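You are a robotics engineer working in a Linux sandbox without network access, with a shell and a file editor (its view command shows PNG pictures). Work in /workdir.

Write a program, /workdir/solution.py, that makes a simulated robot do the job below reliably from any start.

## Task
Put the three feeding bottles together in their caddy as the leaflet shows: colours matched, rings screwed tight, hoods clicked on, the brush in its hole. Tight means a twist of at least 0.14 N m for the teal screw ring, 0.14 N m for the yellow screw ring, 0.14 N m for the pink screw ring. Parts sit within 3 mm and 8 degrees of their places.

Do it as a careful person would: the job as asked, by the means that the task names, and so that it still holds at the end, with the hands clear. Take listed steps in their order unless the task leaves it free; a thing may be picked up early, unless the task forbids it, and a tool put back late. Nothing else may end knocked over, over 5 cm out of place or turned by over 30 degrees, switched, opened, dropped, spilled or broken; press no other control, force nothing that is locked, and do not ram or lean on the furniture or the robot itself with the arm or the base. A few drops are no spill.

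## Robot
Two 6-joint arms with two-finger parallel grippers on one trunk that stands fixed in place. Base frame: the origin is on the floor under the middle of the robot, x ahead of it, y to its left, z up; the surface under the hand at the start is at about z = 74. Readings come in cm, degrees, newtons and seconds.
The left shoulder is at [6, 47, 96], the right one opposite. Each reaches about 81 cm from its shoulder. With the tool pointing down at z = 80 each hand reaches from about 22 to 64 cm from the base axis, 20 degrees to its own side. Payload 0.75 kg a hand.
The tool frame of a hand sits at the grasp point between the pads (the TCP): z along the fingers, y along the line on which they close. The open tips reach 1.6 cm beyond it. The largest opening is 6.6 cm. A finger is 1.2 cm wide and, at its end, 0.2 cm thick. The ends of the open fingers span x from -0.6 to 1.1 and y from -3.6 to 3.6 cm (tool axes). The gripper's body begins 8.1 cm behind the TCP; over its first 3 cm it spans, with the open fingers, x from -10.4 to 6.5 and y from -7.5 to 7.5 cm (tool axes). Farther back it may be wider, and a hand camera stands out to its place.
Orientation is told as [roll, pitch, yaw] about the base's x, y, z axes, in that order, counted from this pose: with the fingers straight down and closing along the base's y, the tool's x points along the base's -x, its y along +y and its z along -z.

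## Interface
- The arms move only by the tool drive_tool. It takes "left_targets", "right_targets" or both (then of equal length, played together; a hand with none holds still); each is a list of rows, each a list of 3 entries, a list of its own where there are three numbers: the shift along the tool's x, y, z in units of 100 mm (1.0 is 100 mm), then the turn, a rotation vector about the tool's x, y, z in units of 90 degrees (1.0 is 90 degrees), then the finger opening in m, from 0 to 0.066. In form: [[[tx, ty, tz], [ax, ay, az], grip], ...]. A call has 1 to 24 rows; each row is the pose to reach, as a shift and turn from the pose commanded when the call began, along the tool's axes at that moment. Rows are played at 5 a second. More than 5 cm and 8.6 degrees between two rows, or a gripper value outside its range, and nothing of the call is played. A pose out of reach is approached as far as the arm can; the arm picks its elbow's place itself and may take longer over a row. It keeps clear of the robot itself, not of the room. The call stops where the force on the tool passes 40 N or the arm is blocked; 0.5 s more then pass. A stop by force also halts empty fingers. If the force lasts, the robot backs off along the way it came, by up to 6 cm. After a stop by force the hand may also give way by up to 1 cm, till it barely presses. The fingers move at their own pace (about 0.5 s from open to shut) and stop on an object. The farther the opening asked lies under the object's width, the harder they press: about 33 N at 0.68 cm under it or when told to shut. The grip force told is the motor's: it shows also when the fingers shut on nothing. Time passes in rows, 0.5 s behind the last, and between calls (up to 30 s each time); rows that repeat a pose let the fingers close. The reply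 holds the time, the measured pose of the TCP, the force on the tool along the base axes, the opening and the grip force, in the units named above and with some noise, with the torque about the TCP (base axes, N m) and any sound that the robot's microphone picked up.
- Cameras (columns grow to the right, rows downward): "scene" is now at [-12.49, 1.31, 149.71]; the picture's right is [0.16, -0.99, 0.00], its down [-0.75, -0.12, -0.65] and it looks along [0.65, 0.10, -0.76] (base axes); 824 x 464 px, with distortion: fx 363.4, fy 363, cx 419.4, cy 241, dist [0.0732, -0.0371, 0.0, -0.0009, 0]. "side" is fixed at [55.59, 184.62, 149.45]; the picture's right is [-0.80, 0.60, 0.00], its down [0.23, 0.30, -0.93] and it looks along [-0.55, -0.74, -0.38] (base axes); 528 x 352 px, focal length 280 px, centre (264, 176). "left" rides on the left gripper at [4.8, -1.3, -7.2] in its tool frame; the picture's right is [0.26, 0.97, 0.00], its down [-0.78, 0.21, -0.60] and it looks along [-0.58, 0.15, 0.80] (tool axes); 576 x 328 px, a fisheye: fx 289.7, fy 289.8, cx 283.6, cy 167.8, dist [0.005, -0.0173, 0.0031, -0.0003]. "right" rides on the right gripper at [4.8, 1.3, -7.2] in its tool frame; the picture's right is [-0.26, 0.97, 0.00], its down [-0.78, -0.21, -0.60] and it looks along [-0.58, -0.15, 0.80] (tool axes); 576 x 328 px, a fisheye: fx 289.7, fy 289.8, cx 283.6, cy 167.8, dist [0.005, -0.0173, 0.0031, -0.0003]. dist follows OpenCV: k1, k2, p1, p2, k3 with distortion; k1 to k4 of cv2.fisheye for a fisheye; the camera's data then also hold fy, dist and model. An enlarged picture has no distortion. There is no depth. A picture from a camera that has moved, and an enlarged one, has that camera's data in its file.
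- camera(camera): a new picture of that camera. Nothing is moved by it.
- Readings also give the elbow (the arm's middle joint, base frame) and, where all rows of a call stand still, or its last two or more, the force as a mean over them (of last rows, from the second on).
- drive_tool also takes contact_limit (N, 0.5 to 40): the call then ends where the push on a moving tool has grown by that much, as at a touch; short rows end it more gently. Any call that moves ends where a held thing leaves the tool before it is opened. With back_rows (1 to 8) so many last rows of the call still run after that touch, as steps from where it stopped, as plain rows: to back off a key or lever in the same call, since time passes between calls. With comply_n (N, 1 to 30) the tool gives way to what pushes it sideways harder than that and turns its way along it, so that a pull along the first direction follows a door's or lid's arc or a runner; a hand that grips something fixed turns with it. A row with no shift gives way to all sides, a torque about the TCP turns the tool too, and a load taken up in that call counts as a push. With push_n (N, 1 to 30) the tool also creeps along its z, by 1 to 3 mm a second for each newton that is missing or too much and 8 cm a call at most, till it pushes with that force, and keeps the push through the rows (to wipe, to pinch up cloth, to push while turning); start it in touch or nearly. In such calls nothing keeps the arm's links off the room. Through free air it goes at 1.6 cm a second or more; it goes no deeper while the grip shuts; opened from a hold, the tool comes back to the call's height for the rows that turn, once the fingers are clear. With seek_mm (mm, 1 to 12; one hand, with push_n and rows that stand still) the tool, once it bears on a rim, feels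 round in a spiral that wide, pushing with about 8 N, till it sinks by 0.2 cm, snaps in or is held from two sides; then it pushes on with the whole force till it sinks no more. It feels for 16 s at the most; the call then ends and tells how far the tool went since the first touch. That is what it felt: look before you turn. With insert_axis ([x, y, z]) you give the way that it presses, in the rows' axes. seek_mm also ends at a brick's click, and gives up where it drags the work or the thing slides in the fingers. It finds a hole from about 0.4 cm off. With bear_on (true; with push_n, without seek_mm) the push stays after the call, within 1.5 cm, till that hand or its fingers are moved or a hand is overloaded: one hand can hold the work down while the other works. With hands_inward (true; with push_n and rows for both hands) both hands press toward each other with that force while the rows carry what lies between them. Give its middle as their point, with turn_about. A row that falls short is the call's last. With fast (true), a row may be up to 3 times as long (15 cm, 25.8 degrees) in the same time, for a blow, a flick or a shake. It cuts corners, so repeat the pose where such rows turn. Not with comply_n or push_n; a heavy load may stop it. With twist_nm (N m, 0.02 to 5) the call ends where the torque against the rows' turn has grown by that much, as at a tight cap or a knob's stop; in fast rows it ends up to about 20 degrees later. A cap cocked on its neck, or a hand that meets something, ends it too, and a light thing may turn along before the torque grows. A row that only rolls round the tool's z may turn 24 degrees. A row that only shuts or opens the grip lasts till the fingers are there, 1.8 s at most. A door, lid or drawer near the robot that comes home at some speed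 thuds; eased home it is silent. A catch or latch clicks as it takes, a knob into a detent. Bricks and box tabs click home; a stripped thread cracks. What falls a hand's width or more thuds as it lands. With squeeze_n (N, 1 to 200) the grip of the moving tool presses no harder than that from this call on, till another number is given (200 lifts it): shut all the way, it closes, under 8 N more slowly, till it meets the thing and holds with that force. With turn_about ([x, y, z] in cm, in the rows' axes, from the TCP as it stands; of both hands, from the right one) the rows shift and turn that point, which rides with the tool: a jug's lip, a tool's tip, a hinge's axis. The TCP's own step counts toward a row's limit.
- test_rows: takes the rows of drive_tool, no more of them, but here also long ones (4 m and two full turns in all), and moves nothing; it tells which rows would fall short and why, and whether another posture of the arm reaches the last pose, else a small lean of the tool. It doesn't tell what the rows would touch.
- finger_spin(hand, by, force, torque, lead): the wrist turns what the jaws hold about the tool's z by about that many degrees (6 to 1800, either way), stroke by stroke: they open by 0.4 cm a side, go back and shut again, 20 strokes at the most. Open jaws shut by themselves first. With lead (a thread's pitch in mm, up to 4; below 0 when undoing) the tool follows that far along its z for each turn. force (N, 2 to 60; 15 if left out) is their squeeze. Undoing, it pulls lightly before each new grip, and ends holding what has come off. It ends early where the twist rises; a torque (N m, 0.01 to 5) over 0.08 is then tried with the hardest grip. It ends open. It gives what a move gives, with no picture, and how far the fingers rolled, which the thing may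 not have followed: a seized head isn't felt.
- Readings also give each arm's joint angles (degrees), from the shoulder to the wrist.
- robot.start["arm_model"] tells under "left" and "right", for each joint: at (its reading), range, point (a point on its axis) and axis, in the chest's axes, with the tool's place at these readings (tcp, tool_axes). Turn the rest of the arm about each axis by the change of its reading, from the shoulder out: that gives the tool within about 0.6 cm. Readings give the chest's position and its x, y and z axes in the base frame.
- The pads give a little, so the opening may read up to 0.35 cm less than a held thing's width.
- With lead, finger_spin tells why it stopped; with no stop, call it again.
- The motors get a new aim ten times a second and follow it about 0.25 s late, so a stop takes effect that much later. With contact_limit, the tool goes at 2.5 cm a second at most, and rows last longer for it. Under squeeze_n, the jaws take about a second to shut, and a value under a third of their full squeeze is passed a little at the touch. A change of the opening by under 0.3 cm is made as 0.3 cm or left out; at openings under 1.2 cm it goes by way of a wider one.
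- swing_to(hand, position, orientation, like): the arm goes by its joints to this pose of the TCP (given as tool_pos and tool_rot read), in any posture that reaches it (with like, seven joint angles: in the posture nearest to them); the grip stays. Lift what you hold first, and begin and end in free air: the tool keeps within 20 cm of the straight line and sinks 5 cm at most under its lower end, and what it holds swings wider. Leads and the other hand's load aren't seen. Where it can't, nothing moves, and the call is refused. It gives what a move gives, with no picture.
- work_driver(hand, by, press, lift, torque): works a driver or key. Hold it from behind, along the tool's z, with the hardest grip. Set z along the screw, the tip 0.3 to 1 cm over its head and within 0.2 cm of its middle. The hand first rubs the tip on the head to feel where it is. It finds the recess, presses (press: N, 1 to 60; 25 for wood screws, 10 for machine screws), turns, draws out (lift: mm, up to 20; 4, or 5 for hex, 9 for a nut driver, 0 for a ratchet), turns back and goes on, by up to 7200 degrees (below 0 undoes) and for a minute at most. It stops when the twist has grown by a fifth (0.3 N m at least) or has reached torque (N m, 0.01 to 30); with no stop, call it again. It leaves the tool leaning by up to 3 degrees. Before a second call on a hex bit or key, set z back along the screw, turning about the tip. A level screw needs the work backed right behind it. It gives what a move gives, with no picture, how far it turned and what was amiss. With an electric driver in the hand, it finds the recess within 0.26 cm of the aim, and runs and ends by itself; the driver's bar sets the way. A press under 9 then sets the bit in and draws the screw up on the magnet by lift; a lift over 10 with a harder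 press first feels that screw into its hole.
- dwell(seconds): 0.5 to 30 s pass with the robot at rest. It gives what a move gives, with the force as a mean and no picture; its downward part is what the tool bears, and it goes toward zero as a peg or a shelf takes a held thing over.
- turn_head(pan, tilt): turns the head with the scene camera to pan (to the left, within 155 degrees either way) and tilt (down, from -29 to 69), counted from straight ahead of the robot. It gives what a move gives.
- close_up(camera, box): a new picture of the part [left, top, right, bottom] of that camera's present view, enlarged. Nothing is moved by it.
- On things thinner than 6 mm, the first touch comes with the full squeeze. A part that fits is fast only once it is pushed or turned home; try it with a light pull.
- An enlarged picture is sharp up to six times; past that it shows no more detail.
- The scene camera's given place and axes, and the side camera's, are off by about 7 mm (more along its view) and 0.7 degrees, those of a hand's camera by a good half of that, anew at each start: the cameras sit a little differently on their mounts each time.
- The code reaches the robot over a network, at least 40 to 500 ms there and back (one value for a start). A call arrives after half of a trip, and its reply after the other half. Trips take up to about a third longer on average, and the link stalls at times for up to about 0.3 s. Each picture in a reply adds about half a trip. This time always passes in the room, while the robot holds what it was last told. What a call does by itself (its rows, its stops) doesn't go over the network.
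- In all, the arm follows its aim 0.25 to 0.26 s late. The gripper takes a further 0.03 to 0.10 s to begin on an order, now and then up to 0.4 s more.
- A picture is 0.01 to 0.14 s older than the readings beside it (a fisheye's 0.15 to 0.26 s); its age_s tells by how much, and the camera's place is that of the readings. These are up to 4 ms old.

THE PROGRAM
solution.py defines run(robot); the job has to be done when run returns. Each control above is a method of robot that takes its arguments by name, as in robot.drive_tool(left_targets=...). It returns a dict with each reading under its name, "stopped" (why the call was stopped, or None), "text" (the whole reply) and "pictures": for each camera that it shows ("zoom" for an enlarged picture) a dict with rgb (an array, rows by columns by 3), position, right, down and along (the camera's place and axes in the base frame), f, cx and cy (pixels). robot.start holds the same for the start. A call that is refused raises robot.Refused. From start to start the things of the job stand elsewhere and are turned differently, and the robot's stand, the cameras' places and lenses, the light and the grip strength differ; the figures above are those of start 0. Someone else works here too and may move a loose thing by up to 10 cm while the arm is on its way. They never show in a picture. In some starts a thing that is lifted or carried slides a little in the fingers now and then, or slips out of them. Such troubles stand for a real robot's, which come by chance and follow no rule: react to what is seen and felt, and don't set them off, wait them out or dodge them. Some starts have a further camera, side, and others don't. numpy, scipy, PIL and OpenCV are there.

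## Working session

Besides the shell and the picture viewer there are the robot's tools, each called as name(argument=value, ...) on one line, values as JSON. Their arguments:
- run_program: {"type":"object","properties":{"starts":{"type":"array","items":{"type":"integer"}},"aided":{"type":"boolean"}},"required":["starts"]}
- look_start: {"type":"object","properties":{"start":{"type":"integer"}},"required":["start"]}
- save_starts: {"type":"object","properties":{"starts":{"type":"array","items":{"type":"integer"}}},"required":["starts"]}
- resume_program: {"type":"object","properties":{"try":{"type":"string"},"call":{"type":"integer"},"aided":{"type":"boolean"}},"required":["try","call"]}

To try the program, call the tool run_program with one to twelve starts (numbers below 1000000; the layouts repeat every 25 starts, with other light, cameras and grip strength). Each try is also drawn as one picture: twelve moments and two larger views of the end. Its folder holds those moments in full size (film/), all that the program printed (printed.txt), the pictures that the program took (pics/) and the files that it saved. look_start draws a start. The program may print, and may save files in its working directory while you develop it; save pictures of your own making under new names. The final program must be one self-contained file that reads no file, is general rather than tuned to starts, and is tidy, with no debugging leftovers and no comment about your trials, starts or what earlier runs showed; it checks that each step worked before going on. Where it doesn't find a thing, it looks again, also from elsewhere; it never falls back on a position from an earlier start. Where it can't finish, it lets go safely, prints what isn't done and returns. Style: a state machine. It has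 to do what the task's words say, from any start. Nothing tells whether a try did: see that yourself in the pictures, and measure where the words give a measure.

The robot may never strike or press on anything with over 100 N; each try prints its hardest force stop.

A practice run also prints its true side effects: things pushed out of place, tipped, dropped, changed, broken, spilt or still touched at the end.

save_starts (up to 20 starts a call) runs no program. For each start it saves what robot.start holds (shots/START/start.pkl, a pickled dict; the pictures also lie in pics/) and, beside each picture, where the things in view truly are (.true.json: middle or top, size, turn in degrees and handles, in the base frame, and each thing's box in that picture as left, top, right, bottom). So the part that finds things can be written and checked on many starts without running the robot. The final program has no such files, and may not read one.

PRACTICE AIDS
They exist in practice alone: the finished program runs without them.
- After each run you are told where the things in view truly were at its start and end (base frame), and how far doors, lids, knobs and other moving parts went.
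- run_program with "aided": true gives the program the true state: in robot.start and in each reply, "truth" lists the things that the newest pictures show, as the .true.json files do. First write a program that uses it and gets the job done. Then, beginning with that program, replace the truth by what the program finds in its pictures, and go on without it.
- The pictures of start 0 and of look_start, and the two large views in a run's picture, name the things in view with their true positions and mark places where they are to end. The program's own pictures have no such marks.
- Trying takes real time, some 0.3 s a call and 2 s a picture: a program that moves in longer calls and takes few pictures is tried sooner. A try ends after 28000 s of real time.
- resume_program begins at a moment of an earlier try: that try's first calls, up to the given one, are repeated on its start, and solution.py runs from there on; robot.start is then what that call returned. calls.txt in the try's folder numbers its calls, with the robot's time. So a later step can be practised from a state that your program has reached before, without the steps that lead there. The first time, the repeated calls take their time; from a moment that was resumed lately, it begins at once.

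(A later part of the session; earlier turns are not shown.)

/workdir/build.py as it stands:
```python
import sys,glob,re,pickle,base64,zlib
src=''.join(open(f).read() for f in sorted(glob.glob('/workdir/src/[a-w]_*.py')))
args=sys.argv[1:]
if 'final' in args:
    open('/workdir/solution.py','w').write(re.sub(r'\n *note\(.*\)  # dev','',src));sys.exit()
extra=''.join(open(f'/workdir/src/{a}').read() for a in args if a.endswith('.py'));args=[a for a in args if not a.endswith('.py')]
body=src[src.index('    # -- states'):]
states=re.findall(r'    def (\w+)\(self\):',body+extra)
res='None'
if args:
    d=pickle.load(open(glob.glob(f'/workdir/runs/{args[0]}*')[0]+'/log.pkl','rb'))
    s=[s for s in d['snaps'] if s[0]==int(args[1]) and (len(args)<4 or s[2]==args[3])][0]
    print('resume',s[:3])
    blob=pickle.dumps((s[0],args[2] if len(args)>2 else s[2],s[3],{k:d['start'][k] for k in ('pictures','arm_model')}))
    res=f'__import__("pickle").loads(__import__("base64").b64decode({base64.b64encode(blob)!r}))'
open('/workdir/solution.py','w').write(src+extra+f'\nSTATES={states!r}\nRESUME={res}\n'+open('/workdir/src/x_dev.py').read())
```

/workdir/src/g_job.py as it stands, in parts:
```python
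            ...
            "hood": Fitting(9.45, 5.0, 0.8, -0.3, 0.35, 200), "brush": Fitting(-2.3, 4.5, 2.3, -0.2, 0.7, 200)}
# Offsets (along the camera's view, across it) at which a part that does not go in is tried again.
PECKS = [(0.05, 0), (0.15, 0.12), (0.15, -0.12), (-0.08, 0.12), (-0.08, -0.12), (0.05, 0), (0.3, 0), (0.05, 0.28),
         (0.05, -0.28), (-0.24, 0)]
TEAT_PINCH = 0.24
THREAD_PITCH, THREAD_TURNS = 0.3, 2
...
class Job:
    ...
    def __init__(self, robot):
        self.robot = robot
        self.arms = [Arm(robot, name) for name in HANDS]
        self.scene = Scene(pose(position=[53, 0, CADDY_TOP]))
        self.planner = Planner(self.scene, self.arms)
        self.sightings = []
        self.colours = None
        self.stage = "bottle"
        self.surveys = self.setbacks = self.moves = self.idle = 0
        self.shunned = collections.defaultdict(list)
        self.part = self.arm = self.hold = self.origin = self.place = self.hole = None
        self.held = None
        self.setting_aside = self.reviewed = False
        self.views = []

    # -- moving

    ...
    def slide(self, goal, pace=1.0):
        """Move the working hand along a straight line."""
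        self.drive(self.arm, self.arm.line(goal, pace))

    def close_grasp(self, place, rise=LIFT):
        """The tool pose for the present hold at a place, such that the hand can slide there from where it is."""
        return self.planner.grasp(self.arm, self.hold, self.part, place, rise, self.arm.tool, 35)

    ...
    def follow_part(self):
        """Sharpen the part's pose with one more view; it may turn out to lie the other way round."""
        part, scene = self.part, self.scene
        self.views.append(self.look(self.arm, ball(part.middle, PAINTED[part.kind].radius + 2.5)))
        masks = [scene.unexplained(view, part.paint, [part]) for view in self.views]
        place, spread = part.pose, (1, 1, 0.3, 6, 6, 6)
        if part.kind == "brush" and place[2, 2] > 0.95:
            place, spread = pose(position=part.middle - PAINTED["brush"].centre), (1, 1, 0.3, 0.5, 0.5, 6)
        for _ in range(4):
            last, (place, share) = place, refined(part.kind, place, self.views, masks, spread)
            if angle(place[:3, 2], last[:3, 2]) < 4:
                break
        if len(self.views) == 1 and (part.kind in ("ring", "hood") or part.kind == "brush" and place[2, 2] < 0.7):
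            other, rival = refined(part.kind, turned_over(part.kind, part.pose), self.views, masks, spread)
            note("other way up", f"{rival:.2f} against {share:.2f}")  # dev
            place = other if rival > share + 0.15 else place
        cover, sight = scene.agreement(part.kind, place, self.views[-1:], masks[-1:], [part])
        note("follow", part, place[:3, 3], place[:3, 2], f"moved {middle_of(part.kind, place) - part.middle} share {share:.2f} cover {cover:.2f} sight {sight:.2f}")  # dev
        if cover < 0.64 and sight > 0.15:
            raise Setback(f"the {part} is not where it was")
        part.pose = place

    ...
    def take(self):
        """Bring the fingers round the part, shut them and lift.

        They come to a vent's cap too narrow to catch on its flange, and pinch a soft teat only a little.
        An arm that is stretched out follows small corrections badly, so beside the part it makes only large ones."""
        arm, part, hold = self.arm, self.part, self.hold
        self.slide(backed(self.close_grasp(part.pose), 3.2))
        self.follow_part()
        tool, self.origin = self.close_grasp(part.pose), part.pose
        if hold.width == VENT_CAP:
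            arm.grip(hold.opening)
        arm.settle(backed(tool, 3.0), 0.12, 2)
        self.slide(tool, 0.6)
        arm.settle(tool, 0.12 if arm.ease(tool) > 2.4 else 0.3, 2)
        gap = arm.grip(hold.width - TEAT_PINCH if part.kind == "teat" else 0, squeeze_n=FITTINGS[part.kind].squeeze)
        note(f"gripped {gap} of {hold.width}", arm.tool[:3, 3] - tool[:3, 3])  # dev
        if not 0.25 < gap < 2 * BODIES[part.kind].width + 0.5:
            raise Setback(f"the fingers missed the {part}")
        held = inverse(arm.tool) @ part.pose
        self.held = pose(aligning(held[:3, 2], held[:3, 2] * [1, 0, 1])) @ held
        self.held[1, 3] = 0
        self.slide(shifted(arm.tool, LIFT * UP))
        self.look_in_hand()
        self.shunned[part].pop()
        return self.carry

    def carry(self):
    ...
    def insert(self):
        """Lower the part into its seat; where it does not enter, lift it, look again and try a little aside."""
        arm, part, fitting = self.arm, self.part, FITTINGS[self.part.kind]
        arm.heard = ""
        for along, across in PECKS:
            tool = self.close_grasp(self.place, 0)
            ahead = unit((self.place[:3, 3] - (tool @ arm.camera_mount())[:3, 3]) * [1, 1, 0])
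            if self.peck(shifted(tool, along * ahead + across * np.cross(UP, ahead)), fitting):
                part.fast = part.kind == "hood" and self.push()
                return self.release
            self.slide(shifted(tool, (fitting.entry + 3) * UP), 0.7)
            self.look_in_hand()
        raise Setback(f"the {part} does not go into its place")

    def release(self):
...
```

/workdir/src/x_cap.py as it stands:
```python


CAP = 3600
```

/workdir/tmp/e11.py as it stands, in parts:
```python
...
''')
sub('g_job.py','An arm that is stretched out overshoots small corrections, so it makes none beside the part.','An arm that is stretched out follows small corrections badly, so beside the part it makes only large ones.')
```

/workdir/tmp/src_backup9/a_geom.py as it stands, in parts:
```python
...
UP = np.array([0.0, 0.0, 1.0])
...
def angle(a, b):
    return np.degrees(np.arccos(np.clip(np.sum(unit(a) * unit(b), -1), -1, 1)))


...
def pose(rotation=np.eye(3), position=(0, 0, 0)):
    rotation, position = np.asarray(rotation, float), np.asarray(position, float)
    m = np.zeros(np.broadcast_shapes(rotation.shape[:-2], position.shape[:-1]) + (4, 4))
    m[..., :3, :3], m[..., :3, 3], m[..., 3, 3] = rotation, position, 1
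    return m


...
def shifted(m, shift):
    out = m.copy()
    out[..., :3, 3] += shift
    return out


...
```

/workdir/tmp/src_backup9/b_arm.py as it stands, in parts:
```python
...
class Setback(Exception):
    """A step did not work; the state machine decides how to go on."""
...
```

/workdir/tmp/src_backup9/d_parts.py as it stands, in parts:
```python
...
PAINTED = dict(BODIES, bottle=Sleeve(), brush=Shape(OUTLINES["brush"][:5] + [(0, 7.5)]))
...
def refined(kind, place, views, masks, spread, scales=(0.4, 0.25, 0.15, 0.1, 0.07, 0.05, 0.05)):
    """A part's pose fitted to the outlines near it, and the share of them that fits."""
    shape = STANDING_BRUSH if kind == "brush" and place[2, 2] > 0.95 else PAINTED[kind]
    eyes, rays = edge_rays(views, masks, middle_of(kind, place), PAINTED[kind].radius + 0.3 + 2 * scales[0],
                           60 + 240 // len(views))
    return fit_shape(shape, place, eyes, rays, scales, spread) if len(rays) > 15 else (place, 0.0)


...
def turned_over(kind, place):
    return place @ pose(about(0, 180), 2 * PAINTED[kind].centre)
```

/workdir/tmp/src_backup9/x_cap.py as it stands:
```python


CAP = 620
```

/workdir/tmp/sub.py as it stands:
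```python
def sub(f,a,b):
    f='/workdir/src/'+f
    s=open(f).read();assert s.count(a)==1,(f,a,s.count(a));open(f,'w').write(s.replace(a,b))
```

```bash
cd /workdir/tmp; export OMP_NUM_THREADS=1 OPENBLAS_NUM_THREADS=1; cat > e1.py <<'E'
from sub import sub
g='g_job.py'
sub(g,'''it may turn out to lie the other way round."""''','''it may turn out to lean, or to lie the other way round."""''')
sub(g,'''        place, spread = part.pose, (1, 1, 0.3, 6, 6, 6)
        if part.kind == "brush" and place[2, 2] > 0.95:
            place, spread = pose(position=part.middle - PAINTED["brush"].centre), (1, 1, 0.3, 0.5, 0.5, 6)
        for _ in range(4):
            last, (place, share) = place, refined(part.kind, place, self.views, masks, spread)
            if angle(place[:3, 2], last[:3, 2]) < 4:
                break
        if len(self.views) == 1 and (part.kind in ("ring", "hood") or part.kind == "brush" and place[2, 2] < 0.7):
            other, rival = refined(part.kind, turned_over(part.kind, part.pose), self.views, masks, spread)
''','''        place, lean, other = part.pose, 6, None
        if part.kind == "brush" and place[2, 2] > 0.95:
            place, lean, other = pose(position=part.middle - PAINTED["brush"].centre), 0.5, place
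        elif len(self.views) == 1 and (part.kind in ("ring", "hood") or part.kind == "brush" and place[2, 2] < 0.7):
            other = turned_over(part.kind, place)
        for _ in range(4):
            last, (place, share) = place, refined(part.kind, place, self.views, masks, (1, 1, 0.3, lean, lean, 6))
            if angle(place[:3, 2], last[:3, 2]) < 4:
                break
        if other is not None:
            other, rival = refined(part.kind, other, self.views, masks, (1, 1, 0.3, 6, 6, 6))
''')
sub(g,'''# Offsets (along the camera's view, across it) at which a part that does not go in is tried again.
PECKS = [(0.05, 0), (0.15, 0.12), (0.15, -0.12), (-0.08, 0.12), (-0.08, -0.12), (0.05, 0), (0.3, 0), (0.05, 0.28),
         (0.05, -0.28), (-0.24, 0)]
''','''# Rounds of offsets (along the camera's view, across it) at which a part that does not go in is tried again.
PECKS = [[(0.05, 0), (0.15, 0.12), (0.15, -0.12), (-0.08, 0.12), (-0.08, -0.12)],
         [(0.05, 0), (0.3, 0), (0.05, 0.28), (0.05, -0.28), (-0.24, 0)]]
''')
sub(g,'''        self.views = []

    # -- moving''','''        self.views, self.pecks = [], []

    # -- moving''')
sub(g,'''        self.shunned[part].pop()
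''','''        self.shunned[part].pop()
        self.pecks = list(PECKS)
''')
sub(g,'''try a little aside."""
''','''try a little aside.

        The tries may shift the caddy, so that is looked at again between their rounds."""
''')
sub(g,'for along, across in PECKS:','for along, across in self.pecks.pop(0):')
sub(g,'''        raise Setback(f"the {part} does not go into its place")
''','''        if not self.pecks:
            raise Setback(f"the {part} does not go into its place")
        self.slide(shifted(self.close_grasp(self.place, 0), fitting.rise * UP))
        return self.carry
''')
E
python3 e1.py; cat ../src/f_plan.py
```

```text
# ---------------------------------------------------------------- planning

def hand_balls(arm, opening):
    """Balls (x, y, z, radius) in tool axes that fill the hand; those of its body include a margin."""
    balls = []
    for z in (1.47, 1.0, 0.35, -0.6, -1.9, -3.6):
        back, inner, front, outer = finger_section(z)
        radius = (outer - inner) / 2
        balls += [[x, side * (opening / 2 + inner + radius), z, radius]
                  for x in np.linspace(back + radius, front - radius, 3) for side in (1, -1)]
    balls += [[x, side * (opening / 2 + 1.6), -6.3, 1.8] for x in (-1.6, 0.6) for side in (1, -1)]
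    balls += [[x, y, -9.2, 2.0] for x in (-2.3, 1.3) for y in np.linspace(-6.3, 6.3, 7)]
    balls += [[5.1, -1.3 * arm.side, -7.5, 2.3], [3.8, -1.3 * arm.side, -10, 2.3]]
    balls += [[x, 0, -11.4, 3.4] for x in (-9.7, -7, -4)] + [[0, 0, z, 4.2] for z in (-13, -16.5, -20)]
    return np.array(balls)


class Hold:
    """A way to hold a part. The fingers close across its axis; slant is their angle from that axis.

    Their tips reach past the axis by depth. Where they come from the part's top they stay above its
    height low, from its bottom under high; with low equal to high they aim at that height."""

    def __init__(self, slant, roll, low, high, depth, width, play, cost, seats):
        axes = pointing(0, slant, roll)
        reach = depth * math.cos(math.radians(slant)) + 0.65 * math.sin(math.radians(slant)) * np.sign(90.1 - slant)
        self.height = (low if slant <= 90 else high) + reach * (low != high)
        self.tool = pose(axes, self.height * UP - axes @ [0.2, 0, 1.6 - depth])
        self.slant, self.roll, self.width, self.cost, self.seats = slant, roll, width, cost, seats
        self.opening = min(width + play, FULL_OPENING)


def holds_on(low, high, depth, width, slants, best, cost=0.0, seats=(0, 180), play=1.8):
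    return [Hold(slant, roll, low, high, depth, width, play, cost + abs(slant - best) / 25 + roll / 180,
                 roll in seats and slant < 80) for slant in slants for roll in (0, 180)]


def tight_holds(pinches, skews, share=1.0):
    """Shallow holds; at a price they come askew, so that the shutting fingers turn the part, or are less deep."""
    return [Hold(slant, roll + skew, height, height, share * depth, width, 1.0 + abs(skew) / 60,
                 cost + abs(slant - 90) / 25 + roll / 180 + abs(skew) / 3 + 30 * (1 - share), False)
            for heights, width, slants, depth, cost in pinches for height in heights for slant in range(*slants, 5)
            for roll in (0, 180) for skew in skews]


STEEP = (0, 15, 25, 35, 45, 55, 65)
HOLDS = {
    "bottle": (holds_on(4.9, 8.0, 1.5, 5.4, (25, 35, 45, 55, 65, 75, 90, 105, 120, 135), 40, seats=[0])
               + holds_on(2.5, 5.0, 1.2, 5.4, (45, 60, 75, 90, 105, 120, 130, 140), 90, 0.5, ())),
    "vent": (holds_on(6.56, 7.5, 0.7, VENT_CAP, STEEP, 25, play=1.1)
             + holds_on(6.35, 6.35, 0.7, 4.0, (30, 45, 60, 75, 90, 105, 120, 135), 75, 1.0, (), 1.4)
             + holds_on(3.6, 3.6, 0.5, 0.8, (70, 80, 90, 100, 110, 120, 135), 90, 1.5, (), 1.3)),
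    "teat": (holds_on(0.7, 1.4, 0.9, TEAT_WIDTH, STEEP, 25)
             + holds_on(0.15, 0.15, 0.7, 4.04, (60, 75, 90, 105, 120, 135), 100, 2.0, (), 1.4)),
    "ring": holds_on(0.35, 2.0, 0.9, 5.16, STEEP + (115, 135, 150), 25),
    "hood": holds_on(0.6, 3.0, 1.0, 5.1, STEEP + (115, 135, 150), 25),
    "brush": (holds_on(4.0, 6.0, 1.2, 1.2, (35, 45, 55, 65, 75), 40)
              + holds_on(5.6, 5.6, 0.45, 1.2, (50, 55, 60, 65, 70, 75, 90), 60, 2.0)),
}
# Where a part can be pinched to get it out of a tight corner: heights, width, range of slants, depth, cost.
PINCHES = {
    "bottle": [((2.0, 4.0, 7.0), 5.4, (30, 150), 0.8, 3)],
    "vent": [([7.3], VENT_CAP, (20, 70), 0.5, 3), ([6.35], 4.0, (20, 150), 0.5, 3),
             ((1.3, 2.5, 3.5, 4.2), 0.8, (55, 145), 0.4, 3)],
    "teat": [([1.2], TEAT_WIDTH, (0, 70), 0.5, 3), ([0.15], 4.04, (40, 170), 0.5, 3), ([3.2], 1.05, (0, 120), 0.5, 25)],
    "ring": [([1.5], 5.16, (0, 180), 0.6, 3)],
    "hood": [((1.6, 2.2), 5.1, (0, 180), 0.6, 3)],
    "brush": [((3.0, 5.0), 1.2, (40, 140), 0.5, 3)],
}
# Sets of further holds; each comes into question where all before it cost more than its bound.
TIGHT_HOLDS = {kind: [(5, tight_holds(pinches, [0])), (7, tight_holds(pinches, (-15, 15))),
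                      (14, tight_holds(pinches, range(-30, 31, 15), 0.55))] for kind, pinches in PINCHES.items()}
TURNING_HOLDS = holds_on(0.35, 2.0, 1.1, 5.16, range(0, 75, 10), 0, play=1.0)
PUSHING_HOLDS = holds_on(4.25, 5.0, 0, 0, STEEP, 0, play=0)
STROKE_STEP, STROKE_ROWS = 7.5, 16
STANDOFF, LIFT = 7.0, 3.0
# The tilts at which a part may be set down on its way; the second, for a part that is not upright now.
RELAY_RESTS = {"bottle": (0, 90), "vent": (75,), "teat": (0, 113), "ring": (0, 90), "hood": (0, 90), "brush": (88,)}
RELAY_COST = 6.0
WHOLE_BOTTLE = Shape([(0, 0), (2.7, 0), (2.7, 14), (1.7, 15.4), (0, 15.4)])


class Planner:
    """Chooses holds, places to set a part down on its way, and paths."""

    def __init__(self, scene, arms):
        self.scene, self.arms = scene, arms

    def grasp_cost(self, arm, hold, tools, part, place, rise, leeway=0.0):
        """How awkward it is to take or leave a part at a place from these tool poses; infinite if it cannot be."""
        cost = np.full(len(tools), np.inf)
        able = np.flatnonzero((tools[:, 2, 2] < leeway - 0.2) & (arm.ease(tools) > -3 * leeway))
        if len(able):
            tools, balls = tools[able], hand_balls(arm, hold.opening)
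            ease = arm.ease(np.stack([tools, backed(tools, STANDOFF), shifted(tools, rise * UP)])).min(0)
            points = apply(np.stack([backed(tools, d) for d in (0, 1.5, 3.5, 6)]), balls[:, :3])
            room = (self.scene.clearance(points, [part, "table", "mat"]) - balls[:, 3]).min((0, 2))
            own = (BODIES[part.kind].distance(apply(inverse(place), points)) - balls[:, 3]).min((0, 2))
            ground = (self.scene.height(points[0]) - balls[:, 3]).min(1)
            awkward = (6 * np.maximum(1 - room, 0) ** 2 + 8 * np.maximum(0.25 - ground, 0)
                       + 20 * np.maximum(0.08 - own, 0) + np.maximum(1 - ease, 0)
                       + abs(arm.joints_for(tools)[0][:, 3]) / 80 + 2 * abs(tools[:, 2, 1]))
            possible = (ease > -3 * leeway) & (np.min([room, ground, own], 0) > -0.25 - leeway)
            cost[able] = np.where(possible, awkward, np.inf)
        return cost

    def grasps(self, part, place, holds, rise=LIFT, step=10):
        """For each arm and hold, the least cost of a grasp at a place."""
        around = place @ pose(about(2, np.arange(0, 360, step)))
        return np.array([[self.grasp_cost(arm, hold, around @ hold.tool, part, place, rise).min() + hold.cost / 2
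                          for hold in holds] for arm in self.arms])

    def grasp(self, arm, hold, part, place, rise=LIFT, near=None, within=np.inf):
        """The best tool pose for a hold at a place; with near, one that is turned little from that pose."""
        tools = place @ pose(about(2, np.arange(0, 360, 2.5))) @ hold.tool
        cost = self.grasp_cost(arm, hold, tools, part, place, rise, 0.15)
        if near is not None:
            unwinding = abs(arm.joints_for(tools)[0] - arm.joints_for(near)[0]).max(1) > 150
            apart = norm(turn_of(tools[:, :3, :3] @ near[:3, :3].T)) + 180 * unwinding
            cost += np.where(apart < within, apart / 12, np.inf)
        if not np.isfinite(cost.min()):
            raise Setback(f"there is no room for the {arm.name} hand at the {part}")
        return tools[cost.argmin()]

    def widest(self, arm, tool, part, least):
        """The widest opening with which the fingers have as much room round a part as with the least."""
        tools, openings = np.stack([backed(tool, d) for d in (0, 1.5, 3.5)]), np.linspace(FULL_OPENING, least, 5)
        rooms = []
        for opening in openings:
            balls = hand_balls(arm, opening)
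            ground = self.scene.height(apply(tool, balls[:, :3])) - balls[:, 3]
            rooms.append([min(self.room(balls, tools, [part, "table", "mat"]).min(), 0.8), min(ground.min(), 0.3)])
        return openings[np.argmax(np.all(np.array(rooms) > np.array(rooms[-1]) - 0.05, 1))]

    def best_hold(self, part, holds):
        """The arm and the hold that serve best at a part where it is."""
        costs = self.grasps(part, part.pose, holds)
        i, j = np.unravel_index(costs.argmin(), costs.shape)
        return self.arms[i], holds[j]

    def resting_place(self, arm, hold, part, origin):
        """A free place on which a held part can be put down as it is held, or else the one it came from."""
        places = self.free_places(part, 8)
        costs = [self.grasps(part, place, [hold])[self.arms.index(arm), 0] for place in places]
        return places[np.argmin(costs)] if np.isfinite(min(costs, default=np.inf)) else origin

    def stroke(self, ring):
        """The best arm and hold for turning a ring, and the tool poses of its longest clockwise stroke."""
        around = ring.pose @ pose(about(2, -np.arange(0, 360, STROKE_STEP)))
        best, most = None, 0
        for arm, hold in itertools.product(self.arms, TURNING_HOLDS):
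            tools = around @ hold.tool
            fine = (self.grasp_cost(arm, hold, tools, ring, ring.pose, -1.5) < 3) & (arm.ease(tools) > 0.5)
            fine &= abs(arm.joints_for(tools)[0][:, 4]) > 25
            runs = np.cumprod([np.roll(fine, -k) for k in range(STROKE_ROWS + 1)], 0).sum(0)
            firsts = np.flatnonzero(runs == runs.max())
            merit = STROKE_STEP * (runs.max() - 1) - hold.slant - hold.roll / 9
            if runs.max() > 4 and (best is None or merit > most):
                best, most = (arm, hold, np.roll(tools, -firsts[len(firsts) // 2], 0)[:runs.max()]), merit
        if best is None:
            raise Setback(f"there is no room to turn the {ring}")
        return best

    def openings(self, part):
        """The holds that come into question for a part as it lies, and their costs for each arm."""
        holds = HOLDS[part.kind]
        costs = self.grasps(part, part.pose, holds, step=5)
        for bound, others in TIGHT_HOLDS[part.kind]:
            if costs.min() > bound:
                tight = self.grasps(part, part.pose, others, step=5)
                best = np.argsort(tight.min(0))[:10]
                holds, costs = holds + [others[k] for k in best], np.c_[costs, tight[:, best]]
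        return holds, costs

    def free_places(self, part, count):
        """Poses in which a part can be set down with room round it, on so many spots, the roomiest first."""
        scene = self.scene
        spots = np.array([scene.spot(x, y) for x in np.arange(-19, 2, 1.0) for y in np.arange(-32, 29, 1.0)])
        room = scene.clearance(spots + UP, [part, "table", "mat"], 8.0)
        merit = room - 0.04 * norm((spots - [40, 0, 0])[:, :2]) - 0.5 * (scene.local(spots)[:, 0] < -17.5)
        places, upright, apart = [], part.pose[2, 2] > 0.7 and part.kind != "bottle", np.full(len(spots), 9.0)
        for _ in range(count):
            best = np.argmax(merit + np.where(apart < 4, -np.inf, apart))
            apart = np.minimum(apart, norm(spots - spots[best]))
            for tilt in RELAY_RESTS[part.kind][:1 if upright else 2]:
                for azimuth in range(0, 360, 30) if tilt else [0]:
                    place = resting(part.kind, spots[best], tilt, azimuth)
                    skin = apply(place, SKINS[part.kind])
                    if (scene.clearance(skin, [part, "table", "mat"]).min() > 1.0
                            and scene.local(skin)[:, 0].min() > MAT_LOW[0]):
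                        places.append(place)
        return places

    def walled_in(self, part, seats):
        """Whether the bottles, once they stand at their seats, would be in the way of taking a part."""
        posts, now = self.scene.posts, self.openings(part)[1].min()
        self.scene.posts = posts + [(WHOLE_BOTTLE, seat) for seat in seats]
        later = self.openings(part)[1].min()
        self.scene.posts = posts
        return later > now + 2

    def first_move(self, part, seat, rise, shunned, aside=False):
        """The first move of the cheapest way to a seat: (arm, hold, place to put the part), or None.

        shunned lists the arms and holds that have failed. With aside, that move only sets the part down in the open."""
        holds, start = self.openings(part)
        start += [[shunned.count((arm, hold)) * 3 for hold in holds] for arm in self.arms]
        places = [seat]
        costs = [self.grasps(part, seat, holds, rise) + [0 if hold.seats else np.inf for hold in holds]]
        for count in range(0, 26, 5):
            places[1:] = self.free_places(part, count)
            costs += [self.grasps(part, place, holds) for place in places[len(costs):]]
            steps = np.array([(cost + costs).min((1, 2)) for cost in costs]) + RELAY_COST
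            onward = np.r_[0, np.full(len(places) - 1, np.inf)]
            for _ in range(3):
                onward = np.minimum(onward, (steps + onward).min(1))
            total = start + costs + onward[:, None, None]
            total[0] += np.inf if aside else 0
            if total.min() < RELAY_COST + 2 + count or np.isinf(start.min() + costs[0].min()):
                break
        k, i, j = np.unravel_index(total.argmin(), total.shape)
        return (self.arms[i], holds[j], places[k]) if np.isfinite(total.min()) else None

    # -- paths and places to look from

    def room(self, balls, tools, without=()):
        """How near balls that ride with the tool come to anything, for each tool pose."""
        return (self.scene.clearance(apply(tools, balls[:, :3]), without) - balls[:, 3]).min(-1)

    def route(self, arm, goal, balls, without=()):
        """Joint angles to pass on the way to a goal. The arm rears up at the shoulder as far as it needs to."""
        start, end = arm.q, arm.joints_for(goal)[0]
        ends = self.room(balls, arm.tool_at(np.array([start, end])), without)
        rear = np.array([0, -1.0, 0, 0, 0, 0])
        best, most = None, -np.inf
        for first, last in sorted(itertools.product((0, 5, 11, 18, 27, 38, 50), repeat=2), key=sum):
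            corners = [start] + [start + first * rear] * (first > 0) + [end + last * rear] * (last > 0) + [end]
            tools = arm.tool_at(np.vstack([np.linspace(a, b, int(abs(b - a).max() / 2.5) + 2)
                                           for a, b in zip(corners, corners[1:])]))
            away = norm(tools[:, None, :3, 3] - tools[[0, -1], :3, 3])
            wanted = np.minimum((np.minimum(ends, 1.0) - 0.3 + 0.15 * away).min(1), 1.5)
            spare = (self.room(balls, tools, without) - wanted).min()
            if spare > most:
                best, most = corners[1:], spare
            if spare > 0:
                break
        return best

    def viewpoints(self, arm, target, distances, balls, rolls=(0,), without=()):
        """Tool poses with room round them that look at a target, and the camera's places there."""
        tools = np.vstack([looking_at(arm, target, distance, np.arange(-180, 180, 10), tilt, roll)
                           for distance in distances for tilt in range(0, 70, 10) for roll in rolls])
        tools = tools[(arm.ease(tools) > 0.3) & (abs(arm.joints_for(tools)[0][:, 3]) < 70)]
        tools = tools[self.room(balls, tools, without) > 1.5]
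        return tools, (tools @ arm.camera_mount())[:, :3, 3]

    def lookouts(self, arm, tool, balls, target, without=()):
        """Tool poses much like one, with room round them, that have a target somewhere in their picture."""
        sights = unit([[x, y, 1] for x in (-0.45, 0, 0.45) for y in (-0.7, -0.35, 0, 0.35, 0.7)])
        targets = apply(arm.mount, np.vstack([distance * sights for distance in (19, 26)]))
        tools = np.vstack([pose(axes, target - targets @ axes.T)
                           for axes in tool[:3, :3] @ about(1, np.array([-30, -15, 0, 15, 30]))])
        tools = tools[(arm.ease(tools) > 0.3) & (tools[:, 2, 2] < -0.2)]
        return tools[self.room(balls, tools, without) > 1.2] if len(tools) else tools

    def overview(self, arm, target, distance, swing, slope=0.6):
        """A tool pose that looks down on a target from the arm's side of it, swung round it by an angle."""
        for farther in (0, -6, 6, 14, 24):
            tools, eyes = self.viewpoints(arm, target, [distance + farther], hand_balls(arm, arm.gap))
            if len(tools):
                outward = about(2, swing) @ unit((target - arm.shoulder) * [1, 1, 0])
                return tools[np.argmin(angle(target - eyes, slope * outward - UP))]
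        raise Setback(f"the {arm.name} hand finds no place to look from")
```

```bash
cd /workdir; sed -i 's/^CAP *=.*/CAP = 1080/' src/x_cap.py; python3 build.py x_cap.py 033_start154 402 search
```

```text
resume (402, 746.0, 'search')
```

resume_program(try="033_start154", call=402, aided=true)

```text
start 154: the program ran to its end; ended at 1081 s after 186 calls; force stops 0; side effects: none; picture: runs/035_start154/film.png
truly, at the start (base frame, cm): teal feeding bottle middle [45.6, 38.0, 80.4], turned 2.0 degrees; vent tube middle [36.7, 42.8, 77.7], turned 151.0 degrees; bottle teat middle [30.1, -0.7, 76.6], turned 108.0 degrees; yellow feeding bottle middle [74.5, 30.0, 76.6], turned -95.0 degrees; vent tube middle [45.6, 31.1, 76.3], turned -84.0 degrees; bottle teat middle [42.9, 13.3, 77.0], turned 162.0 degrees; pink feeding bottle middle [32.2, 29.9, 80.4], turned -14.0 degrees; vent tube middle [62.8, 13.6, 76.3], turned 151.0 degrees; bottle teat middle [32.6, -21.1, 77.0], turned 9.0 degrees; teat brush middle [38.5, -8.0, 80.9], turned -90.0 degrees; teal screw ring middle [66.4, -29.3, 75.9], turned 172.0 degrees; teal teat hood middle [39.0, -34.3, 76.1], turned 39.0 degrees; yellow screw ring middle [34.0, -14.4, 76.3], turned -90.0 degrees; yellow teat hood middle [48.9, -31.2, 77.1], turned 101.0 degrees; pink screw ring middle [40.3, -2.1, 76.3], turned -76.0 degrees; pink teat hood middle [65.3, -21.2, 76.9], turned 170.0 degrees
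truly, at the end (base frame, cm): teal feeding bottle middle [53.5, 15.3, 81.1], turned -173.0 degrees; vent tube middle [53.6, -1.8, 84.0], turned -35.0 degrees; bottle teat middle [53.7, -1.8, 88.8], turned 152.0 degrees; yellow feeding bottle middle [53.5, 6.7, 81.1], turned -9.0 degrees; vent tube middle [53.5, 15.3, 84.0], turned 145.0 degrees; bottle teat middle [53.5, 15.4, 88.8], turned 171.0 degrees; pink feeding bottle middle [53.6, -1.7, 81.1], turned -133.0 degrees; vent tube middle [53.5, 6.7, 84.0], turned 130.0 degrees; bottle teat middle [53.5, 6.7, 88.8], turned -109.0 degrees; teat brush middle [38.5, -8.0, 80.9], turned -90.0 degrees; teal screw ring middle [53.5, 15.3, 87.3], turned -130.0 degrees; teal teat hood middle [39.0, -34.3, 76.1], turned 39.0 degrees; yellow screw ring middle [34.0, -14.4, 76.3], turned -90.0 degrees; yellow teat hood middle [48.9, -31.2, 77.1], turned 101.0 degrees; pink screw ring middle [40.3, -2.1, 76.3], turned -76.0 degrees; pink teat hood middle [65.4, -21.2, 76.9], turned 169.0 degrees
Traceback (most recent call last):
  File "solution.py", line 2322, in run
    try: job.run()
         ~~~~~~~^^
  File "solution.py", line 2235, in run
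    state = state()
  File "solution.py", line 2304, in g
    try: return f(self)
                ~^^^^^^
  File "solution.py", line 2122, in screw
    loose.append(turn_on(11))
                 ~~~~~~~^^^^
  File "solution.py", line 2108, in turn_on
    turned, twist = self.stroke(ring.pose @ tools[:steps + 1], force, limit)
                    ~~~~~~~~~~~^^^^^^^^^^^^^^^^^^^^^^^^^^^^^^^^^^^^^^^^^^^^^
  File "solution.py", line 1733, in stroke
    arm.settle(tools[0], 0.1, 3)
    ~~~~~~~~~~^^^^^^^^^^^^^^^^^^
  File "solution.py", line 332, in settle
    self.send([np.where(moving, aim, self.aim)])
    ~~~~~~~~~^^^^^^^^^^^^^^^^^^^^^^^^^^^^^^^^^^^
  File "solution.py", line 2328, in _logged
    r = _send(self, aims, **o)
  File "solution.py", line 281, in send
    reply = self.robot.drive_tool(**{self.name + "_targets": rows}, **options)
  File "solution.py", line 2262, in call
    if s.t > CAP: raise KeyboardInterrupt('time cap')
                  ^^^^^^^^^^^^^^^^^^^^^^^^^^^^^^^^^^^
KeyboardInterrupt: time cap

calls 589 time 1081 cpu 24 views 42 rss 170
```

```bash
cd /workdir; grep -v -e 'line up' -e 'push ' -e 'in place? purple' runs/035_start154/notes.txt | cut -c1-170 | head -70; sed -i 's/^CAP *=.*/CAP = 3600/' src/x_cap.py; python3 build.py x_cap.py 034_start154 1508 inspect
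```

```text
[402 0s] STATE search tan teat
[408 758s] search tan teat True [46.29 -5.95 77.56] lost []
[408 758s] STATE choose tan teat
[408 758s] STATE review tan teat
[415 781s] caddy [array([ 0.04, -0.02, -0.03]), array([-0.02,  0.05,  0.03])]
[415 781s] STATE choose tan teat
[415 781s] move tan teat right 55 0 2.96 hole 2 [53.32 -1.35 86.8 ]
[415 781s] STATE inspect tan teat
[420 794s] follow tan teat [44.72 -5.18 76.69] [ 0.83 -0.39  0.39] moved [ 0.11 -0.02 -0.08] share 0.94 cover 0.98 sight 1.00
[424 802s] follow tan teat [44.62 -5.16 76.76] [ 0.83 -0.39  0.39] moved [-0.1   0.02  0.07] share 0.91 cover 0.98 sight 1.00
[424 802s] STATE take tan teat
[427 805s] follow tan teat [44.62 -5.16 76.76] [ 0.83 -0.39  0.39] moved [0.   0.01 0.  ] share 0.90 cover 0.98 sight 1.00
[431 811s] gripped 2.75 of 2.96 [0.02 0.02 0.09]
[434 813s] in hand [1.57 0.07 1.81] [-0.81 -0.01 -0.59] moved [-0.07  0.07  0.03] 1.1 share 0.92 gap 2.75
[434 813s] STATE carry tan teat
[438 821s] caddy? 73 None
[441 825s] caddy? 117 [ 0.08 -0.02 -0.02]
[444 829s] in hand [1.58 0.07 1.8 ] [-0.81 -0.01 -0.58] moved [ 0.01 -0.   -0.01] 0.3 share 0.79 gap 2.73
[444 829s] STATE insert tan teat
[447 835s] peck 0.3 miss 0 lag 0.14 [-0.08  0.13  0.44] [-4.6, -2.8, 3.1]
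[448 836s] peck 0.0 miss 0 lag 0.15 [-0.06  0.11  0.15] [1.9, 0.5, 3.1]
[448 836s] STATE release tan teat
[452 841s] in place? tan teat [-0.02  0.05 -0.02] across 0.02 tilt 0.5 share 0.73 cover 0.98 sight 1.00
[452 841s] STATE choose tan teat
[452 841s] move tan teat left 25 0 2.96 hole 0 [53.36 15.62 86.8 ]
[452 841s] STATE inspect tan teat
[457 855s] follow tan teat [42.81 13.69 74.79] [-0.  0.  1.] moved [ 0.15  0.11 -0.15] share 0.95 cover 0.99 sight 0.99
[460 861s] follow tan teat [42.73 13.59 74.99] [-0. -0.  1.] moved [-0.08 -0.11  0.2 ] share 0.83 cover 0.98 sight 1.00
[460 861s] STATE take tan teat
[463 864s] follow tan teat [42.73 13.58 75.01] [-0. -0.  1.] moved [-0.01 -0.01  0.03] share 0.81 cover 0.98 sight 1.00
[466 869s] gripped 2.65 of 2.96 [ 0.03  0.03 -0.08]
[469 871s] in hand [ 0.94 -0.03  2.21] [-0.42  0.01 -0.91] moved [ 0.03 -0.03 -0.04] 0.5 share 0.76 gap 2.65
[469 871s] STATE carry tan teat
[472 877s] caddy? 105 [0.05 0.03 0.1 ]
[475 880s] in hand [ 0.94 -0.03  2.22] [-0.42  0.01 -0.91] moved [-0.  0.  0.] 0.1 share 0.86 gap 2.65
[475 880s] STATE insert tan teat
[477 884s] peck 0.3 miss 0 lag 0.36 [-0.03 -0.13  0.66] [0.3, -0.7, 4.8]
[478 885s] peck 0.0 miss 0 lag 0.48 [ 0.05 -0.16  0.48] [0.9, 0.1, 4.8]
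[478 885s] STATE release tan teat
[482 890s] in place? tan teat [ 0.07 -0.11 -0.12] across 0.08 tilt 0.3 share 0.90 cover 0.99 sight 1.00
[482 890s] STATE choose tan teat
[482 890s] move tan teat right 45 0 2.96 hole 1 [53.41  7.15 86.8 ]
[482 890s] STATE inspect tan teat
[487 906s] follow tan teat [ 32.3  -20.96  74.79] [-0.  0.  1.] moved [-0.06 -0.11 -0.11] share 0.95 cover 0.98 sight 0.99
[490 911s] follow tan teat [ 32.38 -20.88  74.96] [-0.  0.  1.] moved [0.09 0.08 0.17] share 0.83 cover 0.96 sight 1.00
[490 911s] STATE take tan teat
[493 914s] follow tan teat [ 32.38 -20.87  74.97] [0.   0.01 1.  ] moved [0.01 0.01 0.01] share 0.76 cover 0.96 sight 1.00
[500 922s] gripped 2.73 of 2.96 [0.19 0.14 0.04]
[503 925s] in hand [1.25 0.07 2.03] [-0.7  -0.02 -0.72] moved [-0.11  0.07 -0.09] 1.0 share 0.81 gap 2.73
[503 925s] STATE carry tan teat
[507 936s] caddy? 121 [-0.14 -0.07  0.  ]
[510 940s] in hand [1.26 0.08 2.06] [-0.7  -0.02 -0.71] moved [0.01 0.   0.03] 0.4 share 0.84 gap 2.73
[510 940s] STATE insert tan teat
[514 948s] peck 0.3 miss 0 lag 0.03 [-0.    0.07  0.33] [1.5, 2.5, 2.9]
[515 949s] peck 0.0 miss 0 lag 0.22 [0.03 0.08 0.22] [0.9, 2.0, 3.0]
[515 949s] STATE release tan teat
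[519 954s] in place? tan teat [ 0.05  0.04 -0.04] across 0.01 tilt 0.6 share 0.80 cover 0.99 sight 1.00
[519 954s] STATE choose tan teat
[519 954s] STATE review tan teat
[526 968s] caddy [array([ 0.07, -0.01, -0.13]), array([ 0.02,  0.09, -0.07])]
[526 968s] in place? tan teat [ 0.08 -0.04 -0.02] across 0.09 tilt 1.2 share 0.40 cover 0.94 sight 2.00
[526 968s] in place? tan teat [-0.04 -0.11  0.01] across 0.11 tilt 0.8 share 0.42 cover 0.96 sight 2.00
[526 968s] in place? tan teat [ 0.09 -0.13  0.02] across 0.16 tilt 0.8 share 0.53 cover 0.95 sight 2.00
[526 968s] STATE choose tan teat
[526 968s] move teal ring right 25 0 5.16 hole None [39.34  9.08 74.99]
[526 968s] STATE inspect teal ring
[530 980s] other way up 0.59 against 0.90
[530 980s] follow teal ring [ 65.93 -28.86  74.61] [ 0.23 -0.    0.97] moved [0.07 0.15 0.07] share 0.90 cover 0.98 sight 0.96
[533 985s] follow teal ring [ 65.92 -28.98  74.67] [0.23 0.   0.97] moved [-0.02 -0.11  0.06] share 0.89 cover 0.97 sight 0.90
[533 985s] STATE take teal ring
resume (1508, 2998.6, 'choose')
```

```bash
cd /workdir; python3 build.py x_cap.py; python3 -c "import ast;ast.parse(open('solution.py').read())"; cp -r src tmp/src_backup10
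```

```text
(no output)
```

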